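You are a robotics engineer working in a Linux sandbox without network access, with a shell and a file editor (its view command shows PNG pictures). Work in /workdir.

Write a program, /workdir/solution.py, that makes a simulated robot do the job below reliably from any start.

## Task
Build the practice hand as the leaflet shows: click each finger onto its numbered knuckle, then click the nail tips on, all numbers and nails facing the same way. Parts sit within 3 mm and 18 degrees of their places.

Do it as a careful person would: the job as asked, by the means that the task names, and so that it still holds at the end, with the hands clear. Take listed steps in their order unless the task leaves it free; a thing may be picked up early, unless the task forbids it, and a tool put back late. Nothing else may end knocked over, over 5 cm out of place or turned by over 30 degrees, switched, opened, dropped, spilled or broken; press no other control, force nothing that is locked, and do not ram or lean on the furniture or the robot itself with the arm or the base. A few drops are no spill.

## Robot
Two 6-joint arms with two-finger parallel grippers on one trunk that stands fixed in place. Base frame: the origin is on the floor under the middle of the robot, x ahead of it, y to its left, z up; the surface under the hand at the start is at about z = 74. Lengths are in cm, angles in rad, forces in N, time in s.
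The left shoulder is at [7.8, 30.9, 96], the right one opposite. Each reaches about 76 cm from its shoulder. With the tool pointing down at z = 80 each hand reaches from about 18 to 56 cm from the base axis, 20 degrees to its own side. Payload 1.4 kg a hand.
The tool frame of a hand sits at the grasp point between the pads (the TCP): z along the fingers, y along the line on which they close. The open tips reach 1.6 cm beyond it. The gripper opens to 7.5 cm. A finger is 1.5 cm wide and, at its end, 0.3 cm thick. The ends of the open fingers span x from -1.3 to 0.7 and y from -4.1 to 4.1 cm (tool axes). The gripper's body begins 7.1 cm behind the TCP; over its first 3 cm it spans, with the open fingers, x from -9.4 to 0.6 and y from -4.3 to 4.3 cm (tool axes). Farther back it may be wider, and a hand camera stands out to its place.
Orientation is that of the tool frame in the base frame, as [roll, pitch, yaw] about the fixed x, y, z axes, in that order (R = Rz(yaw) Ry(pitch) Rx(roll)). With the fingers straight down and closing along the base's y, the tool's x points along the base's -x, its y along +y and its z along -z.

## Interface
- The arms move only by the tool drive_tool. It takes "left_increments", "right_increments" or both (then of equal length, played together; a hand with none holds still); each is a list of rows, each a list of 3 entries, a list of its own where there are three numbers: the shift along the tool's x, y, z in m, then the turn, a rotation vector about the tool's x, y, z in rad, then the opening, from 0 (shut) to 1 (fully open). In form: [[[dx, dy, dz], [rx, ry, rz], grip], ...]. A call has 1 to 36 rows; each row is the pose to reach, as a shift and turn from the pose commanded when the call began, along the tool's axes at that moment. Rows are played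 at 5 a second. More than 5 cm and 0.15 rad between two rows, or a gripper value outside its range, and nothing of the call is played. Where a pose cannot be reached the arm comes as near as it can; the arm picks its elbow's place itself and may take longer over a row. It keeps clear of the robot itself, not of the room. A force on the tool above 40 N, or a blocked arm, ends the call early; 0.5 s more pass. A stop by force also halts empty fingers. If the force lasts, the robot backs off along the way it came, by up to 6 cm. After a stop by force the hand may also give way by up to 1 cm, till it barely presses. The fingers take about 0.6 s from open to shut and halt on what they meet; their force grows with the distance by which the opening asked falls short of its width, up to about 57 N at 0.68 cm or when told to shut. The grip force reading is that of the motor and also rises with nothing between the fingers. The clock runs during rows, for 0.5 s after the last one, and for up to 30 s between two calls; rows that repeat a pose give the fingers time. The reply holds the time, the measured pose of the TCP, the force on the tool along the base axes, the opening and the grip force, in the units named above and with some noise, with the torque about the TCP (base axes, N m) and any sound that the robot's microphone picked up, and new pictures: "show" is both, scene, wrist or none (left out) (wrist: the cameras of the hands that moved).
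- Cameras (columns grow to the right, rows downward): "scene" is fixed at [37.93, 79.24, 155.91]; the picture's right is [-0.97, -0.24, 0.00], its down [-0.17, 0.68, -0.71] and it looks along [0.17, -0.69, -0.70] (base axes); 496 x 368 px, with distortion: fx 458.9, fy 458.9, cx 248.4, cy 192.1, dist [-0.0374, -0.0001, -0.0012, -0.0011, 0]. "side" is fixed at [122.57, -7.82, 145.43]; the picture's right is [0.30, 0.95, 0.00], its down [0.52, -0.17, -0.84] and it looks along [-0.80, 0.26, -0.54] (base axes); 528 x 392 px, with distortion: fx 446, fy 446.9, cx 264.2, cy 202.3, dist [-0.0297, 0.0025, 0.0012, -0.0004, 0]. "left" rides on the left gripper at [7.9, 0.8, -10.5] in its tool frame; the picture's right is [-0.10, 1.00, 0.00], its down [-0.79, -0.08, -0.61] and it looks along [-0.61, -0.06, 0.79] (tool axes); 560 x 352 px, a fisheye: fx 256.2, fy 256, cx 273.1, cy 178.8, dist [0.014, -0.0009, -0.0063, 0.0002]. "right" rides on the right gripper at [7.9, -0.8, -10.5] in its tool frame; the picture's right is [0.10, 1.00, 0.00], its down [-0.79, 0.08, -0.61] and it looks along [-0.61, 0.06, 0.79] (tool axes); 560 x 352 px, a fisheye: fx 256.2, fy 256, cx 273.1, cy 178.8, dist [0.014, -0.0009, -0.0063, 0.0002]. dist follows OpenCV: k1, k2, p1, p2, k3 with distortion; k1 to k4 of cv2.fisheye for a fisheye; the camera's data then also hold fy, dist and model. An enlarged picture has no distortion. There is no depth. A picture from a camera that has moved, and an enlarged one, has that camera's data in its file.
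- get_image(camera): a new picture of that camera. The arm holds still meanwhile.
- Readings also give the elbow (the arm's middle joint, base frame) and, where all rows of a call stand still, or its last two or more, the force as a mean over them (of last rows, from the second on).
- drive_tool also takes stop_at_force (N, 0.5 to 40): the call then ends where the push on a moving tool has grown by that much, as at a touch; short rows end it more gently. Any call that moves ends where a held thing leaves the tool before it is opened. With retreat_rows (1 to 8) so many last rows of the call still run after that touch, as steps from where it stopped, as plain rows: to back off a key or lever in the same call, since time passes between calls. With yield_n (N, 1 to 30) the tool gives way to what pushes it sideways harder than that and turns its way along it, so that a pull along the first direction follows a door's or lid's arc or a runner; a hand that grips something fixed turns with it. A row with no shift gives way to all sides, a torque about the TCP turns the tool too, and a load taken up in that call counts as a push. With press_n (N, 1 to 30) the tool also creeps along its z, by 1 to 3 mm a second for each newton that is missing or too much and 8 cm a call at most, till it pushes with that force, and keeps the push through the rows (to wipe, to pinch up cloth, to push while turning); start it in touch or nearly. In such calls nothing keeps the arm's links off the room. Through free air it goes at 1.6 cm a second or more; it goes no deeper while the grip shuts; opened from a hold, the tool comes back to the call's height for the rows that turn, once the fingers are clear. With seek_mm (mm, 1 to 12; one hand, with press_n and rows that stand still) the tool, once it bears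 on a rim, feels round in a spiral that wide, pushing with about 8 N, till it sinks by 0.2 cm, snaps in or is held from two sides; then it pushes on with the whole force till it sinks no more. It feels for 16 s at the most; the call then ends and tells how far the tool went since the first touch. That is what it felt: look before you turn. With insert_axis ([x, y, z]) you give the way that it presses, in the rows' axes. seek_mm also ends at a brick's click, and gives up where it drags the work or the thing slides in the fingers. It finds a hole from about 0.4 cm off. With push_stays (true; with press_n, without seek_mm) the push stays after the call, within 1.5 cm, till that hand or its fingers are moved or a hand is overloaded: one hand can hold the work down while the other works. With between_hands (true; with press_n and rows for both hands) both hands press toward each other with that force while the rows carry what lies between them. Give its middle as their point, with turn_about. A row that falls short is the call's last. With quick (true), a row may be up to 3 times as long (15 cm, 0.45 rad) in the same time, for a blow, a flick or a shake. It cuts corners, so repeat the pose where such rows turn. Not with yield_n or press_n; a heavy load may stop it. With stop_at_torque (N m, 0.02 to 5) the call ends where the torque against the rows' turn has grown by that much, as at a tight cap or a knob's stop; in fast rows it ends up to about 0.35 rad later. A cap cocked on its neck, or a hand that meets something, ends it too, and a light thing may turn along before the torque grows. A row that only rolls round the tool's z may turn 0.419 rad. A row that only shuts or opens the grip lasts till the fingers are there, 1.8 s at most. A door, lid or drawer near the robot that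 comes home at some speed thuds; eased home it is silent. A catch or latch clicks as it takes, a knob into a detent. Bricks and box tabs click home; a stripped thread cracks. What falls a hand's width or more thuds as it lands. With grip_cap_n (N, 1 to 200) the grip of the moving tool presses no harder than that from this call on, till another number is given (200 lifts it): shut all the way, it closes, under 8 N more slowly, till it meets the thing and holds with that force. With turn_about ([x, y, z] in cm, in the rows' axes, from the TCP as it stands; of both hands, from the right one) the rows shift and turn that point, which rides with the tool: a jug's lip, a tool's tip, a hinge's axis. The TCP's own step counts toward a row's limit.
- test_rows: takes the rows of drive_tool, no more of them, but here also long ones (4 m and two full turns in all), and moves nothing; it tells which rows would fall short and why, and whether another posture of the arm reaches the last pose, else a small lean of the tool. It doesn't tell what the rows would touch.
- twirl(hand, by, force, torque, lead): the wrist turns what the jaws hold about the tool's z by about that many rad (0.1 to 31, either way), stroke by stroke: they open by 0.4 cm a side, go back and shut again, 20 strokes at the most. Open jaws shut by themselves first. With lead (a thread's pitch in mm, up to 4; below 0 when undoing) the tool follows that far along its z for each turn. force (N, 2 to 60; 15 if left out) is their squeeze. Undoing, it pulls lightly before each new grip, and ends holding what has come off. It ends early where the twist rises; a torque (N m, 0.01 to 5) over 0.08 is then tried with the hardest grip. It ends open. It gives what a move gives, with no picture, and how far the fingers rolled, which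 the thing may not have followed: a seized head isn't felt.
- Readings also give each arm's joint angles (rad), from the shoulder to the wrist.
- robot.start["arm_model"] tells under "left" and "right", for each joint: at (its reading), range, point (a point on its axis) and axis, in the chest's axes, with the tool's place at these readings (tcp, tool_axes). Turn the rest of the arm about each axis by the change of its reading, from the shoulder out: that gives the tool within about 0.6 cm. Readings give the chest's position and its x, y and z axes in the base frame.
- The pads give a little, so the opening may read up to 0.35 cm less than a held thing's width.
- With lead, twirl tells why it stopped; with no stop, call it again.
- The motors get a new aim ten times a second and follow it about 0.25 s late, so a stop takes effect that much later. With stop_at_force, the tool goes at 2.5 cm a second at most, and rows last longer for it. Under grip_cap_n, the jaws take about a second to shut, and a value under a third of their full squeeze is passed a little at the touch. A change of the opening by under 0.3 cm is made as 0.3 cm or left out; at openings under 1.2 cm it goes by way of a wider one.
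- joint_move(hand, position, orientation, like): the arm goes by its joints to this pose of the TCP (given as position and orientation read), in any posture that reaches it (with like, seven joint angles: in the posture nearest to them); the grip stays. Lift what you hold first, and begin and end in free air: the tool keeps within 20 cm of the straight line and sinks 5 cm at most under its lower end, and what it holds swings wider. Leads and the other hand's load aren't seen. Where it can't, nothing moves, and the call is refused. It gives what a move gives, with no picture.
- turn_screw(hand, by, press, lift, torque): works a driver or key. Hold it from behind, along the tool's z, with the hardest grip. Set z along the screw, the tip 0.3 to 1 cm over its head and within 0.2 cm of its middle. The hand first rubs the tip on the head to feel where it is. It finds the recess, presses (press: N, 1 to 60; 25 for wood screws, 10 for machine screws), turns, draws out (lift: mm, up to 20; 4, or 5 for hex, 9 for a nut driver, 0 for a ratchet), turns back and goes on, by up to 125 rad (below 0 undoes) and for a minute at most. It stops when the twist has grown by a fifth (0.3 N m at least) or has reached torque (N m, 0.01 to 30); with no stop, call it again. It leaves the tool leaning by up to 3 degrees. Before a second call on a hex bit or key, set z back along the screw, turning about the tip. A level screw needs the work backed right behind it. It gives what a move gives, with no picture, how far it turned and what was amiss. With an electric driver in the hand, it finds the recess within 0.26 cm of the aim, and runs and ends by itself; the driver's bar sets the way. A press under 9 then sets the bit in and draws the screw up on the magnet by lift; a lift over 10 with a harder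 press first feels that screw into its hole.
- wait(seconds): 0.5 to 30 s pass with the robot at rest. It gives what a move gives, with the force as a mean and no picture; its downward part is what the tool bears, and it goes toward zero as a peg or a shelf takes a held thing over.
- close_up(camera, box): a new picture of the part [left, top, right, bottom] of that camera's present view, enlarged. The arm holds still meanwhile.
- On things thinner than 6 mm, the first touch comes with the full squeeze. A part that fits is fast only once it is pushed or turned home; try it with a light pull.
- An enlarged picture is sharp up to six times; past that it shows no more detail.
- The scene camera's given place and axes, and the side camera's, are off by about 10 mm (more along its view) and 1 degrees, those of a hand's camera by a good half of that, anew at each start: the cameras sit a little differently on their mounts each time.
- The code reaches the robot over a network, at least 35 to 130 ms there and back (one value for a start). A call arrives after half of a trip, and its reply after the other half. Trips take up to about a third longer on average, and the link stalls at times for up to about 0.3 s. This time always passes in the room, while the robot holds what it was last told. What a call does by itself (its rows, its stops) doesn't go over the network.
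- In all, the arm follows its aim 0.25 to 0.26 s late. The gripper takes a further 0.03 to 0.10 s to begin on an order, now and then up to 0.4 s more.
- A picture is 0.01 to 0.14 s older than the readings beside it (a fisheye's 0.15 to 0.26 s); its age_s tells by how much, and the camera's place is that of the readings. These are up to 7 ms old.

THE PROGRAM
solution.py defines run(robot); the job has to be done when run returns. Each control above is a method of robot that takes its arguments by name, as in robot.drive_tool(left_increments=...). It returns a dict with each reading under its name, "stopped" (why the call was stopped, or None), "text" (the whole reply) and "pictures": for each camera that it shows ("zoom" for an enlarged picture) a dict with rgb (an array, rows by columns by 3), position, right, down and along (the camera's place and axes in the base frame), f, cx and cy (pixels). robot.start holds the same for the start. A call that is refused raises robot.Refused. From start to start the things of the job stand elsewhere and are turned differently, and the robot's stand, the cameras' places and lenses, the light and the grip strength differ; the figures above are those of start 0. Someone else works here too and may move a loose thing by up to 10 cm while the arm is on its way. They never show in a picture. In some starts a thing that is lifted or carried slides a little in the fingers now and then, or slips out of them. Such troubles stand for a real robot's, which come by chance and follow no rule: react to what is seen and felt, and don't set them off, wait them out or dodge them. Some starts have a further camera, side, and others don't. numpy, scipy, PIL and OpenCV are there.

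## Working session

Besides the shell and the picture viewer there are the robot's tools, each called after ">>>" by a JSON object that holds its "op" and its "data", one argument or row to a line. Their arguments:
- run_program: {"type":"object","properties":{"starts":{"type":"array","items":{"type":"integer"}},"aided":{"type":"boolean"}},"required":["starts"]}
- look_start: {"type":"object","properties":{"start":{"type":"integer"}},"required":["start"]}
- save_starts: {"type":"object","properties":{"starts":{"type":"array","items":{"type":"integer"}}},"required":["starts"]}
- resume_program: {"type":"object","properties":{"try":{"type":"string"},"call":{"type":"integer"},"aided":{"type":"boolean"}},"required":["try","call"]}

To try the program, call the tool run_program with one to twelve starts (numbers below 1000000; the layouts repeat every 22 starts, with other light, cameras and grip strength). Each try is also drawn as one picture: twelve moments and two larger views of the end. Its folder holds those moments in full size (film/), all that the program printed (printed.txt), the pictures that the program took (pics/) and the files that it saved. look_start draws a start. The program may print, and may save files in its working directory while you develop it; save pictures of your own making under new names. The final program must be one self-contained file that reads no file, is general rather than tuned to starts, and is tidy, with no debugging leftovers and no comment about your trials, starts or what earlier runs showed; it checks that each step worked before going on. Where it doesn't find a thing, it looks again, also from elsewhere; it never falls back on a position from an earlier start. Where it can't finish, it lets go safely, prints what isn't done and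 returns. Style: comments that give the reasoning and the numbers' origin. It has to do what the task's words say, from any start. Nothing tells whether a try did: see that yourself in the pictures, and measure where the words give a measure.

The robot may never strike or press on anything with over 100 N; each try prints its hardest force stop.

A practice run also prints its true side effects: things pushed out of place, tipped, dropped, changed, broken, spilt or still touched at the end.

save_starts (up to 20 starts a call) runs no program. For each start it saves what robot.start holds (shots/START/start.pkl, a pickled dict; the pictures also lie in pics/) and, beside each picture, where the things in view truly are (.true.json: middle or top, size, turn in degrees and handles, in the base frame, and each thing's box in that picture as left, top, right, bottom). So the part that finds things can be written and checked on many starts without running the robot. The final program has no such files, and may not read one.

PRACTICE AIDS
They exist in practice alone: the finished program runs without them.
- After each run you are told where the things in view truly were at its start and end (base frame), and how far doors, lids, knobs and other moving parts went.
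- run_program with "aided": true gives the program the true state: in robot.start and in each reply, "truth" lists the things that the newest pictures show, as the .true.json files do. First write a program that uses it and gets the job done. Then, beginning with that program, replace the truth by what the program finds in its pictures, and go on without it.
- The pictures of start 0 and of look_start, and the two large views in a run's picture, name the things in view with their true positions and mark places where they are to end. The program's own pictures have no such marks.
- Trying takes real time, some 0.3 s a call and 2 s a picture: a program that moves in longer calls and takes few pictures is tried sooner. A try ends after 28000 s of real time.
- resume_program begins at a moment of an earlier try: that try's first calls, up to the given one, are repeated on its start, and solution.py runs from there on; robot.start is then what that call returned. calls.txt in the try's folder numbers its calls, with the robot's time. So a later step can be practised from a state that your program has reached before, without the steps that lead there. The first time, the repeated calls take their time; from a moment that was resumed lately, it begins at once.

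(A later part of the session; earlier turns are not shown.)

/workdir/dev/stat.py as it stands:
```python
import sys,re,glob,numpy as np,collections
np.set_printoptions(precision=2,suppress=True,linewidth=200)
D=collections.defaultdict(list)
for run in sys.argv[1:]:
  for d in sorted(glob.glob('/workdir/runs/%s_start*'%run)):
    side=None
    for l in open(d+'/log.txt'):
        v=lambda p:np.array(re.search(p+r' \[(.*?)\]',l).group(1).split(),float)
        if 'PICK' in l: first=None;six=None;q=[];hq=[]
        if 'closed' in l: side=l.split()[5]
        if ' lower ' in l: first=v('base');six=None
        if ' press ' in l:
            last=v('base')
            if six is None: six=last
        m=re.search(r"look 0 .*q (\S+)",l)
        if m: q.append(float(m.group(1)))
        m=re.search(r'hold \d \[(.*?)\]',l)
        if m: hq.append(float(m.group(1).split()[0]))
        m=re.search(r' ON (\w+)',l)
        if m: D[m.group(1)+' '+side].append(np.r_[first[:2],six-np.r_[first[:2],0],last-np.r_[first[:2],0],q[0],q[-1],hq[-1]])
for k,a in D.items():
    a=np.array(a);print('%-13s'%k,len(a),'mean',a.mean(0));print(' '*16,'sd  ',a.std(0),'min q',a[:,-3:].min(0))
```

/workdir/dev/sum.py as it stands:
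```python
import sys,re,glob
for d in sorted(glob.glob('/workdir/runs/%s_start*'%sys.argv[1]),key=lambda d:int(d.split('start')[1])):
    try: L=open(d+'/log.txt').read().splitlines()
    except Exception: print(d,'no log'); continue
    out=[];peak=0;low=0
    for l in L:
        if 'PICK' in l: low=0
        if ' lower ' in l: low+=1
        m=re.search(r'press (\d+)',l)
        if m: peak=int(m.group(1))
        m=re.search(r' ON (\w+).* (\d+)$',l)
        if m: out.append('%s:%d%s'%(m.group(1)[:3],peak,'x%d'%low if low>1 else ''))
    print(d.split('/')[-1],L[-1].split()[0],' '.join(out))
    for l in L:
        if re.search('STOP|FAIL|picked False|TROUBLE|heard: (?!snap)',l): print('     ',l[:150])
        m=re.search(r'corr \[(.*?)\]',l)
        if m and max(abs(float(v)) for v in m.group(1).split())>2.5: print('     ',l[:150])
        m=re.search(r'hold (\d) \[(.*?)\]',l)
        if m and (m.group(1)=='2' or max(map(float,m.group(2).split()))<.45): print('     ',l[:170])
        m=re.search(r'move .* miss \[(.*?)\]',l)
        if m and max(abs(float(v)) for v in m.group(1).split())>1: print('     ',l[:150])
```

>>> {"op": "run_program", "data": {
  "starts": [0,101,102,103,104,105,106,107,108,109,111,115]
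}}

```text
start 0: the program ran to its end; ended at 450 s after 259 calls; force stops 0; side effects: none; picture: runs/027_start0/film.png
truly, at the start (base frame, cm): practice hand stand middle [51.9, 6.1, 82.5], turned -89.0 degrees; practice thumb middle [45.2, 25.7, 78.4], turned -89.0 degrees; red nail tip middle [51.7, -16.7, 78.0], turned -89.0 degrees; practice index finger middle [45.3, 18.7, 79.1], turned -89.0 degrees; blue nail tip middle [45.8, -6.3, 78.0], turned -89.0 degrees; practice middle finger middle [50.7, 29.3, 79.6], turned -89.0 degrees; yellow nail tip middle [46.1, -20.3, 78.0], turned -89.0 degrees; practice ring finger middle [45.0, 32.7, 79.3], turned -89.0 degrees; green nail tip middle [46.0, -13.3, 78.0], turned -89.0 degrees; practice little finger middle [50.8, 22.3, 78.6], turned -89.0 degrees; purple nail tip middle [51.5, -9.7, 78.0], turned -89.0 degrees; scrap tray middle [48.5, -32.5, 75.2], turned -90.0 degrees; nail peg block middle [48.8, -13.2, 75.8], turned -89.0 degrees; finger peg block middle [48.0, 25.8, 76.0], turned -89.0 degrees
truly, at the end (base frame, cm): practice hand stand middle [51.9, 6.1, 82.5], turned -89.0 degrees; practice thumb middle [52.1, 0.5, 86.4], turned -88.0 degrees; red nail tip middle [52.0, 0.5, 89.7], turned -90.0 degrees; practice index finger middle [52.0, 3.6, 91.6], turned -86.0 degrees; blue nail tip middle [51.9, 3.6, 95.6], turned -89.0 degrees; practice middle finger middle [51.9, 5.8, 92.5], turned -87.0 degrees; yellow nail tip middle [51.9, 5.8, 97.0], turned -90.0 degrees; practice ring finger middle [51.9, 7.9, 92.0], turned -89.0 degrees; green nail tip middle [51.9, 7.9, 96.2], turned -88.0 degrees; practice little finger middle [51.8, 10.0, 90.4], turned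 -88.0 degrees; purple nail tip middle [51.8, 10.0, 93.9], turned -89.0 degrees; scrap tray middle [48.5, -32.5, 75.2], turned -90.0 degrees; finger peg block middle [47.8, 25.8, 76.0], turned -89.0 degrees

start 101: the program ran to its end; ended at 479 s after 280 calls; force stops 0; side effects: none; picture: runs/027_start101/film.png
truly, at the start (base frame, cm): practice hand stand middle [51.7, 17.2, 82.5], turned -89.0 degrees; practice thumb middle [45.2, 36.9, 78.4], turned -89.0 degrees; red nail tip middle [51.2, -5.6, 78.0], turned -89.0 degrees; practice index finger middle [45.3, 29.9, 79.1], turned -89.0 degrees; blue nail tip middle [45.5, 4.9, 78.0], turned -89.0 degrees; practice middle finger middle [50.8, 40.4, 79.6], turned -89.0 degrees; yellow nail tip middle [45.6, -9.1, 78.0], turned -89.0 degrees; practice ring finger middle [45.2, 43.9, 79.3], turned -89.0 degrees; green nail tip middle [45.6, -2.1, 78.0], turned -89.0 degrees; practice little finger middle [50.9, 33.4, 78.6], turned -89.0 degrees; purple nail tip middle [51.1, 1.4, 78.0], turned -89.0 degrees; nail peg block middle [48.4, -2.1, 75.8], turned -89.0 degrees; finger peg block middle [48.0, 36.9, 76.0], turned -89.0 degrees; practice hand board middle [56.7, 18.0, 74.4], turned -89.0 degrees; scrap tray middle [48.5, -22.5, 75.2], turned -90.0 degrees
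truly, at the end (base frame, cm): practice hand stand middle [51.8, 17.2, 82.5], turned -90.0 degrees; practice thumb middle [51.8, 11.5, 86.4], turned -90.0 degrees; red nail tip middle [51.7, 11.5, 89.7], turned -89.0 degrees; practice index finger middle [51.8, 14.7, 91.6], turned -88.0 degrees; blue nail tip middle [51.7, 14.7, 95.6], turned -90.0 degrees; practice middle finger middle [51.8, 16.8, 92.5], turned -90.0 degrees; yellow nail tip middle [51.8, 16.8, 97.0], turned -90.0 degrees; practice ring finger middle [51.7, 19.0, 92.0], turned -90.0 degrees; green nail tip middle [51.7, 19.0, 96.2], turned -88.0 degrees; practice little finger middle [51.7, 21.1, 90.4], turned -89.0 degrees; purple nail tip middle [51.7, 21.1, 93.9], turned -89.0 degrees; finger peg block middle [48.0, 36.9, 76.0], turned -90.0 degrees; scrap tray middle [48.5, -22.5, 75.2], turned -90.0 degrees

start 102: the program ran to its end; ended at 478 s after 271 calls; force stops 0; side effects: none; picture: runs/027_start102/film.png
truly, at the start (base frame, cm): practice hand stand middle [47.0, 11.1, 82.5], turned -92.0 degrees; practice thumb middle [41.3, 31.0, 78.4], turned -92.0 degrees; red nail tip middle [45.5, -11.7, 78.0], turned -92.0 degrees; practice index finger middle [41.1, 24.0, 79.1], turned -92.0 degrees; blue nail tip middle [40.2, -1.0, 78.0], turned -92.0 degrees; practice middle finger middle [47.1, 34.3, 79.6], turned -92.0 degrees; yellow nail tip middle [39.8, -15.0, 78.0], turned -92.0 degrees; practice ring finger middle [41.6, 38.0, 79.3], turned -92.0 degrees; green nail tip middle [40.0, -8.0, 78.0], turned -92.0 degrees; practice little finger middle [46.8, 27.3, 78.6], turned -92.0 degrees; purple nail tip middle [45.7, -4.7, 78.0], turned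 -92.0 degrees; nail peg block middle [42.9, -8.1, 75.8], turned -92.0 degrees; finger peg block middle [44.1, 30.9, 76.0], turned -92.0 degrees; practice hand board middle [52.0, 11.6, 74.4], turned -92.0 degrees; scrap tray middle [43.5, -32.5, 75.2], turned -90.0 degrees
truly, at the end (base frame, cm): practice hand stand middle [47.0, 11.1, 82.5], turned -92.0 degrees; practice thumb middle [46.8, 5.4, 86.4], turned -91.0 degrees; red nail tip middle [46.8, 5.4, 89.7], turned -92.0 degrees; practice index finger middle [46.9, 8.6, 91.6], turned -93.0 degrees; blue nail tip middle [46.9, 8.6, 95.6], turned -92.0 degrees; practice middle finger middle [47.0, 10.7, 92.5], turned -92.0 degrees; yellow nail tip middle [47.0, 10.7, 97.0], turned -93.0 degrees; practice ring finger middle [47.1, 12.9, 92.0], turned -93.0 degrees; green nail tip middle [47.1, 12.8, 96.2], turned -91.0 degrees; practice little finger middle [47.1, 15.0, 90.4], turned -90.0 degrees; purple nail tip middle [47.1, 14.9, 93.9], turned -90.0 degrees; finger peg block middle [44.0, 30.9, 76.0], turned -92.0 degrees; scrap tray middle [43.5, -32.5, 75.2], turned -90.0 degrees

start 103: the program ran to its end; ended at 488 s after 285 calls; force stops 0; side effects: none; picture: runs/027_start103/film.png
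truly, at the start (base frame, cm): practice hand stand middle [46.4, 11.2, 82.5], turned -91.0 degrees; practice thumb middle [40.4, 31.0, 78.4], turned -91.0 degrees; red nail tip middle [45.3, -11.6, 78.0], turned -91.0 degrees; practice index finger middle [40.3, 24.0, 79.1], turned -91.0 degrees; blue nail tip middle [39.9, -1.0, 78.0], turned -91.0 degrees; practice middle finger middle [46.0, 34.4, 79.6], turned -91.0 degrees; yellow nail tip middle [39.7, -15.0, 78.0], turned -91.0 degrees; practice ring finger middle [40.5, 38.0, 79.3], turned -91.0 degrees; green nail tip middle [39.8, -8.0, 78.0], turned -91.0 degrees; practice little finger middle [45.9, 27.4, 78.6], turned -91.0 degrees; purple nail tip middle [45.4, -4.6, 78.0], turned -91.0 degrees; nail peg block middle [42.6, -8.1, 75.8], turned -91.0 degrees; finger peg block middle [43.2, 30.9, 76.0], turned -91.0 degrees; scrap tray middle [43.5, -32.5, 75.2], turned -90.0 degrees
truly, at the end (base frame, cm): practice hand stand middle [46.4, 11.1, 82.5], turned -91.0 degrees; practice thumb middle [46.3, 5.5, 86.4], turned -91.0 degrees; red nail tip middle [46.3, 5.5, 89.7], turned -91.0 degrees; practice index finger middle [46.4, 8.6, 91.6], turned -87.0 degrees; blue nail tip middle [46.3, 8.6, 95.6], turned -91.0 degrees; practice middle finger middle [46.4, 10.8, 92.5], turned -91.0 degrees; yellow nail tip middle [46.4, 10.8, 97.0], turned -91.0 degrees; practice ring finger middle [46.5, 12.9, 92.0], turned -90.0 degrees; green nail tip middle [46.5, 12.9, 96.2], turned -90.0 degrees; practice little finger middle [46.5, 15.0, 90.4], turned -89.0 degrees; purple nail tip middle [46.5, 15.0, 93.9], turned -90.0 degrees; finger peg block middle [43.1, 30.9, 76.0], turned -91.0 degrees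; scrap tray middle [43.5, -32.5, 75.2], turned -90.0 degrees

start 104: the program ran to its end; ended at 624 s after 396 calls; force stops 0; side effects: none; picture: runs/027_start104/film.png
truly, at the start (base frame, cm): practice hand stand middle [51.8, 19.2, 82.5], turned -89.0 degrees; practice thumb middle [45.0, 38.8, 78.4], turned -89.0 degrees; red nail tip middle [51.6, -3.6, 78.0], turned -89.0 degrees; practice index finger middle [45.1, 31.8, 79.1], turned -89.0 degrees; blue nail tip middle [45.7, 6.8, 78.0], turned -89.0 degrees; practice middle finger middle [50.5, 42.4, 79.6], turned -89.0 degrees; yellow nail tip middle [46.0, -7.2, 78.0], turned -89.0 degrees; practice ring finger middle [44.8, 45.8, 79.3], turned -89.0 degrees; green nail tip middle [45.9, -0.2, 78.0], turned -89.0 degrees; practice little finger middle [50.7, 35.4, 78.6], turned -89.0 degrees; purple nail tip middle [51.4, 3.4, 78.0], turned -89.0 degrees; nail peg block middle [48.7, -0.1, 75.8], turned -89.0 degrees; scrap tray middle [48.5, -22.5, 75.2], turned -90.0 degrees; practice hand board middle [56.7, 20.1, 74.4], turned -89.0 degrees; finger peg block middle [47.8, 38.9, 76.0], turned -89.0 degrees
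truly, at the end (base frame, cm): practice hand stand middle [51.8, 19.2, 82.5], turned -89.0 degrees; practice thumb middle [51.9, 13.6, 86.4], turned -96.0 degrees; red nail tip middle [51.9, 13.5, 89.7], turned -87.0 degrees; practice index finger middle [51.9, 16.7, 91.6], turned -87.0 degrees; blue nail tip middle [51.8, 16.7, 95.6], turned -91.0 degrees; practice middle finger middle [51.8, 18.9, 92.5], turned -88.0 degrees; yellow nail tip middle [51.8, 18.9, 97.0], turned -89.0 degrees; practice ring finger middle [51.8, 21.0, 92.0], turned -90.0 degrees; green nail tip middle [51.7, 21.0, 96.2], turned -88.0 degrees; practice little finger middle [51.7, 23.1, 90.4], turned -86.0 degrees; purple nail tip middle [51.7, 23.1, 93.9], turned -90.0 degrees; finger peg block middle [47.8, 38.9, 76.0], turned -88.0 degrees; scrap tray middle [48.5, -22.5, 75.2], turned -90.0 degrees

start 105: the program ran to its end; ended at 609 s after 362 calls; force stops 0; side effects: none; picture: runs/027_start105/film.png
truly, at the start (base frame, cm): practice hand stand middle [51.3, 3.5, 82.5], turned -90.0 degrees; practice thumb middle [45.0, 23.3, 78.4], turned -90.0 degrees; red nail tip middle [50.4, -19.2, 78.0], turned -90.0 degrees; practice index finger middle [45.0, 16.3, 79.1], turned -90.0 degrees; blue nail tip middle [44.9, -8.7, 78.0], turned -90.0 degrees; practice middle finger middle [50.6, 26.8, 79.6], turned -90.0 degrees; yellow nail tip middle [44.8, -22.7, 78.0], turned -90.0 degrees; practice ring finger middle [45.1, 30.3, 79.3], turned -90.0 degrees; green nail tip middle [44.8, -15.7, 78.0], turned -90.0 degrees; practice little finger middle [50.6, 19.8, 78.6], turned -90.0 degrees; purple nail tip middle [50.5, -12.2, 78.0], turned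 -90.0 degrees; nail peg block middle [47.7, -15.7, 75.8], turned -90.0 degrees; scrap tray middle [48.5, -37.5, 75.2], turned -90.0 degrees; finger peg block middle [47.8, 23.3, 76.0], turned -90.0 degrees; practice hand board middle [56.3, 4.3, 74.4], turned -90.0 degrees
truly, at the end (base frame, cm): practice hand stand middle [51.3, 3.6, 82.5], turned -90.0 degrees; practice thumb middle [51.3, -2.1, 86.4], turned -90.0 degrees; red nail tip middle [51.3, -2.1, 89.7], turned -88.0 degrees; practice index finger middle [51.3, 1.1, 91.6], turned -90.0 degrees; blue nail tip middle [51.3, 1.1, 95.6], turned -90.0 degrees; practice middle finger middle [51.3, 3.2, 92.5], turned -92.0 degrees; yellow nail tip middle [51.3, 3.2, 97.0], turned -90.0 degrees; practice ring finger middle [51.3, 5.4, 92.0], turned -90.0 degrees; green nail tip middle [51.3, 5.4, 96.2], turned -89.0 degrees; practice little finger middle [51.3, 7.5, 90.4], turned -85.0 degrees; purple nail tip middle [51.3, 7.5, 93.9], turned -90.0 degrees; scrap tray middle [48.5, -37.5, 75.2], turned -90.0 degrees; finger peg block middle [47.8, 23.3, 76.0], turned -90.0 degrees

start 106: the program ran to its end; ended at 504 s after 285 calls; force stops 0; side effects: none; picture: runs/027_start106/film.png
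truly, at the start (base frame, cm): practice hand stand middle [51.9, 12.0, 82.5], turned -90.0 degrees; practice thumb middle [45.5, 31.8, 78.4], turned -90.0 degrees; red nail tip middle [51.2, -10.7, 78.0], turned -90.0 degrees; practice index finger middle [45.6, 24.8, 79.1], turned -90.0 degrees; blue nail tip middle [45.6, -0.2, 78.0], turned -90.0 degrees; practice middle finger middle [51.1, 35.3, 79.6], turned -90.0 degrees; yellow nail tip middle [45.6, -14.2, 78.0], turned -90.0 degrees; practice ring finger middle [45.5, 38.8, 79.3], turned -90.0 degrees; green nail tip middle [45.6, -7.2, 78.0], turned -90.0 degrees; practice little finger middle [51.1, 28.3, 78.6], turned -90.0 degrees; purple nail tip middle [51.2, -3.7, 78.0], turned -90.0 degrees; nail peg block middle [48.5, -7.2, 75.8], turned -90.0 degrees; scrap tray middle [48.5, -27.5, 75.2], turned -90.0 degrees; finger peg block middle [48.3, 31.8, 76.0], turned -90.0 degrees; practice hand board middle [56.9, 12.8, 74.4], turned -90.0 degrees
truly, at the end (base frame, cm): practice hand stand middle [51.9, 12.0, 82.5], turned -90.0 degrees; practice thumb middle [51.9, 6.4, 86.4], turned -90.0 degrees; red nail tip middle [51.8, 6.4, 89.7], turned -90.0 degrees; practice index finger middle [51.9, 9.5, 91.6], turned -90.0 degrees; blue nail tip middle [51.9, 9.5, 95.6], turned -90.0 degrees; practice middle finger middle [51.9, 11.7, 92.5], turned -91.0 degrees; yellow nail tip middle [51.9, 11.7, 97.0], turned -92.0 degrees; practice ring finger middle [51.9, 13.8, 92.0], turned -91.0 degrees; green nail tip middle [51.9, 13.8, 96.2], turned -90.0 degrees; practice little finger middle [51.9, 15.9, 90.4], turned -89.0 degrees; purple nail tip middle [51.9, 15.9, 93.9], turned -90.0 degrees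; finger peg block middle [48.2, 31.7, 76.0], turned -90.0 degrees; scrap tray middle [48.5, -27.5, 75.2], turned -90.0 degrees

start 107: the program ran to its end; ended at 496 s after 291 calls; force stops 0; side effects: none; picture: runs/027_start107/film.png
truly, at the start (base frame, cm): practice hand stand middle [47.0, 13.3, 82.5], turned -92.0 degrees; practice thumb middle [41.3, 33.2, 78.4], turned -92.0 degrees; red nail tip middle [45.6, -9.4, 78.0], turned -92.0 degrees; practice index finger middle [41.1, 26.2, 79.1], turned -92.0 degrees; blue nail tip middle [40.3, 1.3, 78.0], turned -92.0 degrees; practice middle finger middle [47.0, 36.6, 79.6], turned -92.0 degrees; yellow nail tip middle [39.9, -12.7, 78.0], turned -92.0 degrees; practice ring finger middle [41.5, 40.2, 79.3], turned -92.0 degrees; green nail tip middle [40.1, -5.7, 78.0], turned -92.0 degrees; practice little finger middle [46.8, 29.6, 78.6], turned -92.0 degrees; purple nail tip middle [45.8, -2.4, 78.0], turned -92.0 degrees; finger peg block middle [44.1, 33.2, 76.0], turned -92.0 degrees; scrap tray middle [43.5, -27.5, 75.2], turned -90.0 degrees
truly, at the end (base frame, cm): practice hand stand middle [47.1, 13.3, 82.5], turned -92.0 degrees; practice thumb middle [46.9, 7.7, 86.4], turned -92.0 degrees; red nail tip middle [46.8, 7.7, 89.8], turned -91.0 degrees; practice index finger middle [47.0, 10.8, 91.6], turned -92.0 degrees; blue nail tip middle [46.9, 10.8, 95.7], turned -91.0 degrees; practice middle finger middle [47.0, 13.0, 92.5], turned -92.0 degrees; yellow nail tip middle [47.0, 13.0, 97.0], turned -93.0 degrees; practice ring finger middle [47.1, 15.1, 92.0], turned -92.0 degrees; green nail tip middle [47.1, 15.2, 96.2], turned -91.0 degrees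; practice little finger middle [47.2, 17.2, 90.4], turned -90.0 degrees; purple nail tip middle [47.1, 17.3, 93.9], turned -92.0 degrees; finger peg block middle [44.1, 33.1, 76.0], turned -92.0 degrees; scrap tray middle [43.5, -27.5, 75.2], turned -90.0 degrees

start 108: the program ran to its end; ended at 516 s after 289 calls; force stops 0; side effects: none; picture: runs/027_start108/film.png
truly, at the start (base frame, cm): practice hand stand middle [51.2, 16.7, 82.5], turned -90.0 degrees; practice thumb middle [45.0, 36.4, 78.4], turned -90.0 degrees; red nail tip middle [50.4, -6.1, 78.0], turned -90.0 degrees; practice index finger middle [45.0, 29.4, 79.1], turned -90.0 degrees; blue nail tip middle [44.8, 4.4, 78.0], turned -90.0 degrees; practice middle finger middle [50.6, 39.9, 79.6], turned -90.0 degrees; yellow nail tip middle [44.8, -9.6, 78.0], turned -90.0 degrees; practice ring finger middle [45.0, 43.4, 79.3], turned -90.0 degrees; green nail tip middle [44.8, -2.6, 78.0], turned -90.0 degrees; practice little finger middle [50.6, 32.9, 78.6], turned -90.0 degrees; purple nail tip middle [50.4, 0.9, 78.0], turned -90.0 degrees; nail peg block middle [47.7, -2.6, 75.8], turned -90.0 degrees; finger peg block middle [47.8, 36.4, 76.0], turned -90.0 degrees; scrap tray middle [48.5, -22.5, 75.2], turned -90.0 degrees
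truly, at the end (base frame, cm): practice hand stand middle [51.3, 16.7, 82.5], turned -90.0 degrees; practice thumb middle [51.2, 11.0, 86.4], turned -90.0 degrees; red nail tip middle [51.2, 11.0, 89.7], turned -89.0 degrees; practice index finger middle [51.2, 14.2, 91.6], turned -90.0 degrees; blue nail tip middle [51.2, 14.2, 95.6], turned -90.0 degrees; practice middle finger middle [51.3, 16.3, 92.5], turned -89.0 degrees; yellow nail tip middle [51.2, 16.3, 97.0], turned -93.0 degrees; practice ring finger middle [51.3, 18.5, 92.0], turned -90.0 degrees; green nail tip middle [51.3, 18.5, 96.2], turned -91.0 degrees; practice little finger middle [51.3, 20.6, 90.4], turned -89.0 degrees; purple nail tip middle [51.2, 20.6, 93.9], turned -90.0 degrees; finger peg block middle [47.8, 36.4, 76.0], turned -90.0 degrees; scrap tray middle [48.5, -22.5, 75.2], turned -90.0 degrees

start 109: the program ran to its end; ended at 461 s after 267 calls; force stops 0; side effects: none; picture: runs/027_start109/film.png
truly, at the start (base frame, cm): practice hand stand middle [47.2, 11.4, 82.5], turned -89.0 degrees; practice thumb middle [40.5, 31.0, 78.4], turned -89.0 degrees; red nail tip middle [47.0, -11.4, 78.0], turned -89.0 degrees; practice index finger middle [40.7, 24.0, 79.1], turned -89.0 degrees; blue nail tip middle [41.1, -1.0, 78.0], turned -89.0 degrees; practice middle finger middle [46.0, 34.6, 79.6], turned -89.0 degrees; yellow nail tip middle [41.4, -15.0, 78.0], turned -89.0 degrees; practice ring finger middle [40.4, 38.0, 79.3], turned -89.0 degrees; green nail tip middle [41.3, -8.0, 78.0], turned -89.0 degrees; practice little finger middle [46.2, 27.6, 78.6], turned -89.0 degrees; purple nail tip middle [46.8, -4.4, 78.0], turned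 -89.0 degrees; nail peg block middle [44.1, -7.9, 75.8], turned -89.0 degrees; scrap tray middle [43.5, -27.5, 75.2], turned -90.0 degrees; finger peg block middle [43.3, 31.1, 76.0], turned -89.0 degrees
truly, at the end (base frame, cm): practice hand stand middle [47.3, 11.4, 82.5], turned -89.0 degrees; practice thumb middle [47.4, 5.7, 86.4], turned -88.0 degrees; red nail tip middle [47.3, 5.7, 89.7], turned -88.0 degrees; practice index finger middle [47.3, 8.9, 91.6], turned -89.0 degrees; blue nail tip middle [47.3, 8.9, 95.6], turned -88.0 degrees; practice middle finger middle [47.3, 11.0, 92.5], turned -90.0 degrees; yellow nail tip middle [47.2, 11.0, 97.0], turned -88.0 degrees; practice ring finger middle [47.2, 13.2, 92.0], turned -89.0 degrees; green nail tip middle [47.2, 13.2, 96.2], turned -88.0 degrees; practice little finger middle [47.2, 15.3, 90.4], turned -84.0 degrees; purple nail tip middle [47.1, 15.3, 93.9], turned -88.0 degrees; finger peg block middle [43.2, 31.0, 76.0], turned -89.0 degrees; scrap tray middle [43.5, -27.5, 75.2], turned -90.0 degrees

start 111: the program ran to its end; ended at 455 s after 261 calls; force stops 0; side effects: none; picture: runs/027_start111/film.png
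truly, at the start (base frame, cm): practice hand stand middle [52.7, 16.6, 82.5], turned -90.0 degrees; practice thumb middle [46.5, 36.4, 78.4], turned -90.0 degrees; red nail tip middle [51.8, -6.1, 78.0], turned -90.0 degrees; practice index finger middle [46.5, 29.4, 79.1], turned -90.0 degrees; blue nail tip middle [46.3, 4.4, 78.0], turned -90.0 degrees; practice middle finger middle [52.1, 39.9, 79.6], turned -90.0 degrees; yellow nail tip middle [46.2, -9.6, 78.0], turned -90.0 degrees; practice ring finger middle [46.6, 43.4, 79.3], turned -90.0 degrees; green nail tip middle [46.2, -2.6, 78.0], turned -90.0 degrees; practice little finger middle [52.1, 32.9, 78.6], turned -90.0 degrees; purple nail tip middle [51.9, 0.9, 78.0], turned -90.0 degrees; nail peg block middle [49.1, -2.6, 75.8], turned -90.0 degrees; finger peg block middle [49.3, 36.4, 76.0], turned -90.0 degrees; scrap tray middle [48.5, -22.5, 75.2], turned -90.0 degrees
truly, at the end (base frame, cm): practice hand stand middle [52.7, 16.7, 82.5], turned -90.0 degrees; practice thumb middle [52.7, 11.0, 86.4], turned -90.0 degrees; red nail tip middle [52.6, 11.0, 89.7], turned -91.0 degrees; practice index finger middle [52.7, 14.2, 91.6], turned -88.0 degrees; blue nail tip middle [52.6, 14.2, 95.7], turned -91.0 degrees; practice middle finger middle [52.7, 16.3, 92.5], turned -92.0 degrees; yellow nail tip middle [52.7, 16.3, 97.0], turned -91.0 degrees; practice ring finger middle [52.7, 18.5, 92.0], turned -94.0 degrees; green nail tip middle [52.7, 18.5, 96.2], turned -94.0 degrees; practice little finger middle [52.7, 20.6, 90.4], turned -88.0 degrees; purple nail tip middle [52.7, 20.6, 93.9], turned -91.0 degrees; finger peg block middle [49.2, 36.4, 76.0], turned -90.0 degrees

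start 115: the program ran to its end; ended at 509 s after 289 calls; force stops 0; side effects: none; picture: runs/027_start115/film.png
truly, at the start (base frame, cm): practice hand stand middle [56.1, 27.3, 82.5], turned -93.0 degrees; practice thumb middle [50.8, 47.3, 78.4], turned -93.0 degrees; red nail tip middle [54.3, 4.6, 78.0], turned -93.0 degrees; practice index finger middle [50.4, 40.3, 79.1], turned -93.0 degrees; blue nail tip middle [49.2, 15.3, 78.0], turned -93.0 degrees; practice middle finger middle [56.5, 50.5, 79.6], turned -93.0 degrees; yellow nail tip middle [48.5, 1.3, 78.0], turned -93.0 degrees; practice ring finger middle [51.1, 54.3, 79.3], turned -93.0 degrees; green nail tip middle [48.9, 8.3, 78.0], turned -93.0 degrees; practice little finger middle [56.2, 43.5, 78.6], turned -93.0 degrees; purple nail tip middle [54.6, 11.6, 78.0], turned -93.0 degrees; nail peg block middle [51.7, 8.2, 75.8], turned -93.0 degrees; scrap tray middle [53.5, -17.5, 75.2], turned -90.0 degrees; finger peg block middle [53.5, 47.1, 76.0], turned -93.0 degrees
truly, at the end (base frame, cm): practice hand stand middle [56.1, 27.3, 82.5], turned -93.0 degrees; practice thumb middle [55.8, 21.6, 86.4], turned -93.0 degrees; red nail tip middle [55.8, 21.6, 89.7], turned -91.0 degrees; practice index finger middle [56.0, 24.8, 91.6], turned -94.0 degrees; blue nail tip middle [56.0, 24.8, 95.6], turned -93.0 degrees; practice middle finger middle [56.1, 26.9, 92.5], turned -92.0 degrees; yellow nail tip middle [56.1, 27.0, 97.0], turned -92.0 degrees; practice ring finger middle [56.2, 29.1, 92.0], turned -93.0 degrees; green nail tip middle [56.2, 29.1, 96.2], turned -92.0 degrees; practice little finger middle [56.3, 31.2, 90.4], turned -90.0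 degrees; purple nail tip middle [56.2, 31.2, 93.9], turned -93.0 degrees; finger peg block middle [53.5, 47.1, 76.0], turned -93.0 degrees
```

```bash
cd /workdir && rm -rf src_027 && cp -r src src_027 && python3 dev/sum.py 027 && python3 dev/stat.py 027 | grep -v "^    " 
```

```text
027_start0 449.5 thu:16 ind:22 lit:22 mid:16 rin:22 red:13 blu:22 pur:13 yel:22 gre:22
027_start101 479.3 thu:22 ind:22 lit:22 mid:16 rin:27 red:22 blu:22 pur:22 yel:22 gre:22
       141.3  194  11 closed FAIL left 1.67 [0.22 0.04]
027_start102 477.6 thu:22 ind:22 lit:22 mid:22 rin:22 red:22 blu:16 pur:16 yel:22 gre:22
027_start103 488.1 thu:16 ind:22 lit:16 mid:16 rin:22 red:22 blu:13 pur:22 yel:27 gre:27
027_start104 623.9 thu:16 ind:16 lit:16 mid:16 rin:16 red:13 blu:22 pur:13 yel:13 gre:22
        20.2   18   4 #10   move left 5 to [46.17 38.01 86.22] miss [-0.45 -0.32 -1.14] [-0.1  1.7  0.5]
        41.1   47   5      hold 2 [0.45 0.46 0.8 ] [ 0.29  0.05 -0.8 ] [ 0.2 -0.6] loose [ 0.29  0.05 -0.8 ] [ 0.2 -0.6] BASE [-3.42  0.34  0.58] [ 1.1  0.4 -0.2]
027_start105 609.2 thu:22 ind:22 lit:16 mid:22 rin:16 red:13x3 blu:22 pur:13 yel:27 gre:27
027_start106 504.0 thu:22 ind:16 lit:22 mid:22 rin:16 red:27 blu:13 pur:27 yel:22 gre:22
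027_start107 496.3 thu:22 ind:16 lit:22 mid:16 rin:22 red:16 blu:22 pur:22 yel:13 gre:22
       405.3  583  25 closed FAIL left 1.6 [-0.25 -0.1 ]
027_start108 516.0 thu:22 ind:22 lit:22 mid:22 rin:22 red:22 blu:22 pur:27 yel:22 gre:22
027_start109 461.1 thu:22 ind:22 lit:16 mid:16 rin:22 red:27 blu:22 pur:16 yel:16 gre:22
027_start111 455.1 thu:22 ind:22 lit:22 mid:16 rin:22 red:16 blu:22 pur:27 yel:13 gre:13
027_start115 509.0 thu:22 ind:22 lit:22 mid:27 rin:22 red:22 blu:22 pur:13 yel:22 gre:22
        83.1   98   7      hold 2 [0.46 0.48 0.7 ] [ 0.16 -0.02 -0.74] [ 1.1 -0.3] loose [ 0.16 -0.02 -0.74] [ 1.1 -0.3] BASE [-3.07  0.01  1.13] [1.3 0.3 0.7]
thumb left    12 mean [-0.01  0.03  0.05 -0.04  0.12  0.03 -0.06  0.04  0.74  0.77  0.84]
index left    12 mean [-0.01  0.01  0.04 -0.01  0.13 -0.01  0.03  0.04  0.74  0.75  0.73]
little left   12 mean [-0.01 -0.04  0.06  0.    0.1   0.05  0.    0.02  0.71  0.76  0.7 ]
middle left   12 mean [-0.04  0.01  0.02  0.03  0.08 -0.02  0.07  0.03  0.74  0.7   0.75]
ring left     12 mean [-0.01 -0.02  0.02  0.02  0.1  -0.04  0.07 -0.02  0.71  0.7   0.7 ]
red right     11 mean [-0.   -0.05  0.01  0.06  0.63  0.01  0.02  0.03  0.62  0.67  0.81]
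blue right    9 mean [ 0.07  0.07  0.02 -0.05  0.61  0.04 -0.09  0.02  0.62  0.6   0.77]
purple left   12 mean [ 0.07 -0.08  0.04  0.04  0.57  0.03  0.05 -0.    0.68  0.74  0.66]
yellow left   12 mean [ 0.05 -0.01  0.03  0.04  0.58  0.02  0.04  0.01  0.72  0.69  0.67]
green left    12 mean [0.01 0.02 0.02 0.05 0.62 0.01 0.07 0.04 0.7  0.7  0.65]
blue left     3 mean [ 0.05 -0.11  0.02  0.02  0.56  0.02 -0.   -0.02  0.75  0.66  0.76]
red left      1 mean [-0.05 -0.01  0.05 -0.02  0.65  0.06  0.03  0.01  0.76  0.74  0.83]
```

```bash
cd /workdir && awk '/PICK thumb/,/shown thumb/' runs/027_start104/log.txt | cut -c1-165; grep -c trim runs/027_start104/log.txt; grep "trim" runs/027_start104/log.txt | awk '{printf "%s%s ", substr($5,1,1),$6}'; echo; grep "trim" runs/027_start104/log.txt | tail -8 | cut -c1-150
```

```text
  10.9   10   2 PICK thumb
  13.9   11   2 #8   move left 1 to [ 36.  15. 103.] miss [-0.02  0.11 -0.09] [-0.1  0.3 -0.2]
  13.9   15   4 LOCATED 1 [0.77, 0.39, 0.33, 0.22, 0.22, 0.18] [49.67 37.96 -0.03] 75.02308211603649
  20.2   18   4 #10   move left 5 to [46.17 38.01 86.22] miss [-0.45 -0.32 -1.14] [-0.1  1.7  0.5]
  20.2   20   4 #11  look 1 {'reach': 40} q 0.83 corr [ 0.23 -0.14  0.02] 
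  23.3   22   4 #12   move left 2 to [45.84 37.96 78.97] miss [-0.47  0.13 -0.81] [-0.4  1.2  0.2]
  23.3   23   4 #13  look 1 {} q 0.79 corr [ 0.01 -0.08 -0.03] 
  29.9   27   4    trim True 5 [-0.46  0.04 -0.84] -> [ 0.03 -0.01 -0.02] [[-5.0, 7.0], [-32.0, 18.0], [-10.0, 8.0]]
  29.9   29   4 #19  look 1 {} q 0.81 corr [ 0.02 -0.16 -0.02] 
  31.6   29   4 #20   move left 1 to [45.97 37.94 78.99] miss [-0.04 -0.12 -0.09] [ 0.  -0.1  0.6]
  31.6   29   4    trim True 0 [-0.04 -0.12 -0.09] -> [-0.04 -0.12 -0.09] [[-5.0, 7.0], [-32.0, 18.0], [-10.0, 8.0]]
  33.7   35   4 #22  look 1 {} q 0.79 corr [ 0.    0.08 -0.01] 
  33.7   35   4 closed True left 1.92 [-0.04 -0.11]
  36.4   39   4 #23   move left 1 to [45.94 37.86 80.89] miss [-0.07  0.04 -0.25] [-0.1  0.3 -0. ]
  41.1   44   4 #24   move left 5 to [49.39 12.45 89.09] miss [-0.43  0.31 -0.84] [-0.5  0.9  0.2]
  41.1   45   5 #25  look 0 {'reach': 40} q 0.73 corr [-0.11 -0.07  0.08] 
  41.1   47   5 #26  look 0 {'reach': 16, 'half': 95} q 0.77 corr [-0.1  -0.01 -0.05] 
  41.1   47   5      hold 2 [0.45 0.46 0.8 ] [ 0.29  0.05 -0.8 ] [ 0.2 -0.6] loose [ 0.29  0.05 -0.8 ] [ 0.2 -0.6] BASE [-3.42  0.34  0.58] [ 1.1  0.4 -0.2]
  44.5   50   5 #27   move left 2 to [52.19 12.31 89.73] miss [-0.35 -0.3  -0.66] [-0.   0.9  0.6]
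  44.5   51   5 #28  look 0 {'reach': 16, 'half': 95} q 0.81 corr [ 0.12  0.28 -0.05] 
  44.5   52   5      hold 0 [0.89 0.89 0.89] [0.01 0.   0.  ] [ 0.  -0.1] loose [ 0.02  0.   -0.  ] [ 0.  -0.2] BASE [-0.28  0.01  1.28] [0.4 0.9 0.1]
  48.8   56   5    trim True 3 [-0.28  0.01  0.08] -> [ 0.13 -0.05  0.42] [[-4.0, 3.0], [-32.0, 18.0], [-19.0, 8.0]]
  48.8   57   5 #32  look 0 {'reach': 16, 'half': 95} q 0.81 corr [-0.05 -0.16 -0.01] 
  48.8   57   6      hold 0 [0.88 0.88 0.89] [ 0.01 -0.   -0.  ] [ 0. -0.] loose [ 0.02 -0.   -0.  ] [ 0.  -0.2] BASE [ 0.08 -0.21  1.6 ] [-0.   0.1  0. ]
  59.2   68   6    trim False 8 [ 0.08 -0.21  0.4 ] -> [0.14 0.02 0.29] [[-6.0, 2.0], [-32.0, 18.0], [-18.0, 3.0]]
  59.2   69   6 #41  look 0 {'reach': 16, 'half': 95} q 0.81 corr [0.   0.06 0.02] 
  59.2   69   6      hold 0 [0.89 0.89 0.9 ] [ 0.01  0.   -0.  ] [ 0. -0.] loose [ 0.02 -0.   -0.  ] [ 0.  -0.2] BASE [0.14 0.08 1.5 ] [-0.4 -0.6  0.5]
  62.4   73   6    trim True 2 [0.14 0.08 0.3 ] -> [0.12 0.02 0.52] [[-6.0, 3.0], [-32.0, 18.0], [-18.0, 3.0]]
  62.4   73   6 lined True [0. 0.] [0.12 0.02 1.72]
  64.0   75   6 #44    lower 1.62 base [0.06 0.09 0.19] [-2.1, 1.1, 2.3]
  66.7   80   6 #45 heard: snap
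  66.7   80   6 #45    press 16.0 base [0.08 0.02 0.08] [-1.3, 0.5, 6.4]
  66.7   80   6 ON thumb 22
  73.0   86   6 #48   move left 2 to [48.26 12.3  91.01] miss [ 0.26  0.19 -0.28] [-0.1  0.1 -0.3]
  73.0   87   6 #49  look 0 {'reach': 16, 'half': 95} q 0.81 corr [-0.08 -0.12  0.  ] 
  73.0   87   6 shown thumb [0.85 0.38]
38
T5 T0 T3 F8 T2 T1 T0 T1 T3 T2 T0 T8 T3 T0 T4 T6 T0 T4 T7 T8 T5 T2 T5 T3 F8 F8 T0 F8 F8 F8 T0 F8 T0 T3 F8 F8 F8 T5 
 461.4  594  24    trim True 0 [0.07 0.04 0.38] -> [0.07 0.04 0.38] [[-4.0, 4.0], [-32.0, 18.0], [-19.0, 7.0]]
 497.9  646  25    trim False 8 [ 0.13 -0.1  -0.15] -> [ 0.07 -0.17  0.06] [[-4.0, 4.0], [-32.0, 18.0], [-19.0, 6.0]]
 499.6  648  25    trim True 0 [ 0.02 -0.01 -0.01] -> [ 0.02 -0.01 -0.01] [[-4.0, 4.0], [-32.0, 18.0], [-19.0, 6.0]]
 517.0  683  26    trim True 3 [ 0.01 -0.12  0.33] -> [-0.03 -0.02  0.34] [[-4.0, 4.0], [-32.0, 18.0], [-19.0, 4.0]]
 552.5  728  27    trim False 8 [ 0.16 -0.02 -0.19] -> [-0.07  0.05 -0.21] [[-4.0, 4.0], [-32.0, 18.0], [-16.0, 3.0]]
 562.7  735  27    trim False 8 [-0.01  0.08 -0.17] -> [ 0.11 -0.   -0.02] [[-4.0, 4.0], [-32.0, 18.0], [-15.0, 3.0]]
 574.4  747  28    trim False 8 [ 0.23 -0.1  -0.14] -> [ 0.14 -0.09  0.03] [[-4.0, 4.0], [-32.0, 18.0], [-11.0, 3.0]]
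 594.1  783  29    trim True 5 [-0.08  0.03  0.33] -> [0.01 0.06 0.4 ] [[-4.0, 3.0], [-32.0, 18.0], [-13.0, 3.0]]
```

```bash
cd /workdir && awk '/PICK red/,/shown red/' runs/027_start105/log.txt | cut -c1-165 | grep -v " look " | tail -48; grep -h "hold 1" runs/027_start*/log.txt | cut -c1-175
```

```text
 261.8  348  17 #164   move right 1 to [ 50.49 -18.07  78.  ] miss [ 0.2   0.27 -0.15] [-0.1 -0.3 -0.1]
 271.6  356  17    trim False 8 [ 0.2   0.27 -0.15] -> [ 0.09 -0.01  0.01] [[-5.0, 3.0], [-32.0, 18.0], [-12.0, 3.0]]
 273.3  359  17 #174   move right 1 to [ 50.5  -18.06  78.  ] miss [-0.07 -0.01 -0.18] [-0.1 -0.4 -0.3]
 283.1  366  17    trim False 8 [-0.07 -0.01 -0.18] -> [-0.08 -0.02 -0.18] [[-5.0, 3.0], [-32.0, 18.0], [-12.0, 3.0]]
 285.4  369  17 closed True right 1.52 [-0.06 -0.18]
 288.1  373  17 #185   move right 1 to [ 50.44 -18.12  79.82] miss [-0.02  0.01 -0.34] [-0.1 -0.  -0.1]
 292.1  379  17 #186   move right 5 to [47.48 -1.3  91.22] miss [ 0.06 -0.25 -0.72] [0.2 0.6 0. ]
 292.1  383  18      hold 0 [0.84 0.85 0.85] [ 0.04 -0.03  0.03] [0.1 0.1] loose [ 0.12 -0.02  0.02] [ 0.1 -0.3] BASE [-3.43 -0.4   0.82] [-0.7  0.7 -0.6]
 295.3  389  18 #189   move right 2 to [50.62 -0.94 90.99] miss [-0.28  0.19 -0.44] [-0.   0.4 -0.2]
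 295.3  391  18      hold 0 [0.85 0.87 0.88] [ 0.04 -0.03  0.03] [0.1 0.1] loose [ 0.11 -0.02  0.03] [ 0.  -0.2] BASE [-0.14 -0.1   1.23] [-0.2  0.3 -0.5]
 305.6  414  18    trim False 8 [-0.14 -0.1   0.43] -> [-0.05  0.1   0.31] [[-3.0, 3.0], [-32.0, 14.0], [-21.0, 3.0]]
 305.6  416  19      hold 0 [0.87 0.87 0.87] [ 0.04 -0.03  0.03] [0.2 0.1] loose [ 0.11 -0.02  0.03] [ 0.3 -0.6] BASE [-0.12  0.2   1.11] [ 0.4  0.6 -0.4]
 312.2  429  19    trim True 5 [-0.12  0.2   0.31] -> [0.04 0.08 0.38] [[-6.0, 3.0], [-32.0, 14.0], [-18.0, 3.0]]
 312.2  430  19      hold 0 [0.87 0.89 0.88] [ 0.04 -0.03  0.03] [0.2 0.1] loose [ 0.11 -0.03  0.04] [ 0.4 -0.8] BASE [0.03 0.03 1.17] [ 1.   0.  -0.9]
 312.2  430  19    trim True 0 [0.03 0.03 0.37] -> [0.03 0.03 0.37] [[-6.0, 3.0], [-32.0, 14.0], [-18.0, 3.0]]
 312.2  430  19 lined True [0. 0.] [0.03 0.03 1.17]
 314.3  435  19 #206    lower 1.07 base [0.31 0.27 0.86] [-3.9, -1.8, 2.5]
 317.3  441  19 #207    press 6.0 base [0.4  0.29 0.91] [-0.2, 0.3, 6.9]
 320.3  448  19 #208    press 9.0 base [0.43 0.28 0.9 ] [-4.6, -2.1, 5.7]
 323.6  455  19 #209    press 13.0 base [0.43 0.31 0.92] [0.4, 0.6, 8.1]
 326.0  461  19 #210    press 16.0 base [0.46 0.29 0.9 ] [0.2, 0.3, 6.2]
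 329.2  468  19 #211    press 22.0 base [0.46 0.28 0.88] [0.3, 1.0, 6.7]
 332.0  474  19 #213   move right 1 to [51.24 -0.62 91.08] miss [ 0.01 -0.08 -0.06] [-0.1 -0.1  0.2]
 332.0  476  19      hold 0 [0.87 0.88 0.88] [ 0.04 -0.03  0.04] [0.2 0.1] loose [0.12 0.   0.02] [0.5 0.2] BASE [0.57 0.13 1.66] [ 0.3 -0.1 -0.3]
 339.9  492  19    trim True 6 [0.35 0.09 0.86] -> [0.01 0.03 0.37] [[-6.0, 5.0], [-32.0, 14.0], [-16.0, 3.0]]
 339.9  494  20      hold 0 [0.85 0.86 0.87] [ 0.04 -0.03  0.04] [0.2 0.1] loose [ 0.1  -0.03  0.04] [ 0.5 -0.5] BASE [0.2  0.12 1.18] [ 0.7  0.1 -0.2]
 339.9  494  20    trim True 0 [-0.02  0.07  0.38] -> [-0.02  0.07  0.38] [[-6.0, 5.0], [-32.0, 14.0], [-16.0, 3.0]]
 339.9  494  20 lined True [0.21 0.05] [0.2  0.12 1.18]
 342.0  498  20 #222    lower 1.08 base [0.33 0.25 0.91] [-0.9, -1.2, 2.6]
 345.0  504  20 #223    press 6.0 base [0.41 0.29 0.92] [-2.0, -1.6, 6.5]
 348.1  511  20 #224    press 9.0 base [0.43 0.26 0.92] [-5.2, -3.5, 6.1]
 351.3  519  20 #225    press 13.0 base [0.46 0.24 0.94] [-2.0, 0.0, 7.0]
 353.7  524  20 #226    press 16.0 base [0.5  0.27 0.94] [-0.2, 0.4, 8.0]
 356.9  531  20 #227    press 22.0 base [0.52 0.24 0.95] [1.8, 2.6, 5.6]
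 359.8  537  20 #229   move right 1 to [51.27 -0.66 91.08] miss [ 0.15 -0.17  0.06] [ 0.  -0.4  0.5]
 359.8  539  20      hold 0 [0.87 0.88 0.89] [ 0.03 -0.03  0.04] [0.3 0.1] loose [0.11 0.   0.03] [ 0.8 -0.2] BASE [0.67 0.04 1.76] [ 0.5 -0.3 -0.3]
 364.0  548  20    trim True 3 [0.88 0.13 0.96] -> [0.04 0.13 0.44] [[-4.0, 3.0], [-32.0, 14.0], [-16.0, 3.0]]
 364.0  549  21      hold 0 [0.86 0.88 0.88] [ 0.03 -0.03  0.04] [0.3 0.1] loose [ 0.1  -0.01  0.03] [0.4 0.1] BASE [-0.19  0.05  1.23] [0.3 0.4 0.3]
 364.0  549  21    trim True 0 [0.02 0.11 0.43] -> [0.02 0.11 0.43] [[-4.0, 3.0], [-32.0, 14.0], [-16.0, 3.0]]
 364.0  549  21 lined True [-0.21 -0.05] [-0.19  0.05  1.23]
 366.1  554  21 #235    lower 1.13 base [-0.12 -0.05  0.71] [-3.1, -1.4, 4.1]
 369.1  561  21 #236    press 6.0 base [-0.13  0.03  0.61] [0.3, 0.6, 7.3]
 372.2  568  21 #237    press 9.0 base [-0.13  0.03  0.5 ] [-0.2, -0.3, 6.5]
 375.4  575  21 #238 heard: snap
 375.4  575  21 #238    press 13.0 base [-0.13  0.04  0.11] [-2.8, -0.9, 6.9]
 375.4  575  21 ON red nail tip 53
 382.5  582  21 #241   move right 2 to [46.64 -1.12 93.9 ] miss [ 0.21 -0.14 -0.24] [-0.3 -0.3  0.5]
 382.5  583  21 shown red nail tip [0.81 0.5 ]
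 434.0  641  25      hold 1 [0.63 0.68 0.73] [-0.02  0.04  0.11] [-0.5  1.3] loose [-0.07  0.06  0.18] [-5.1 -0.1] BASE [-0.    0.01  1.47] [-0.1  1.  -0.3]
```

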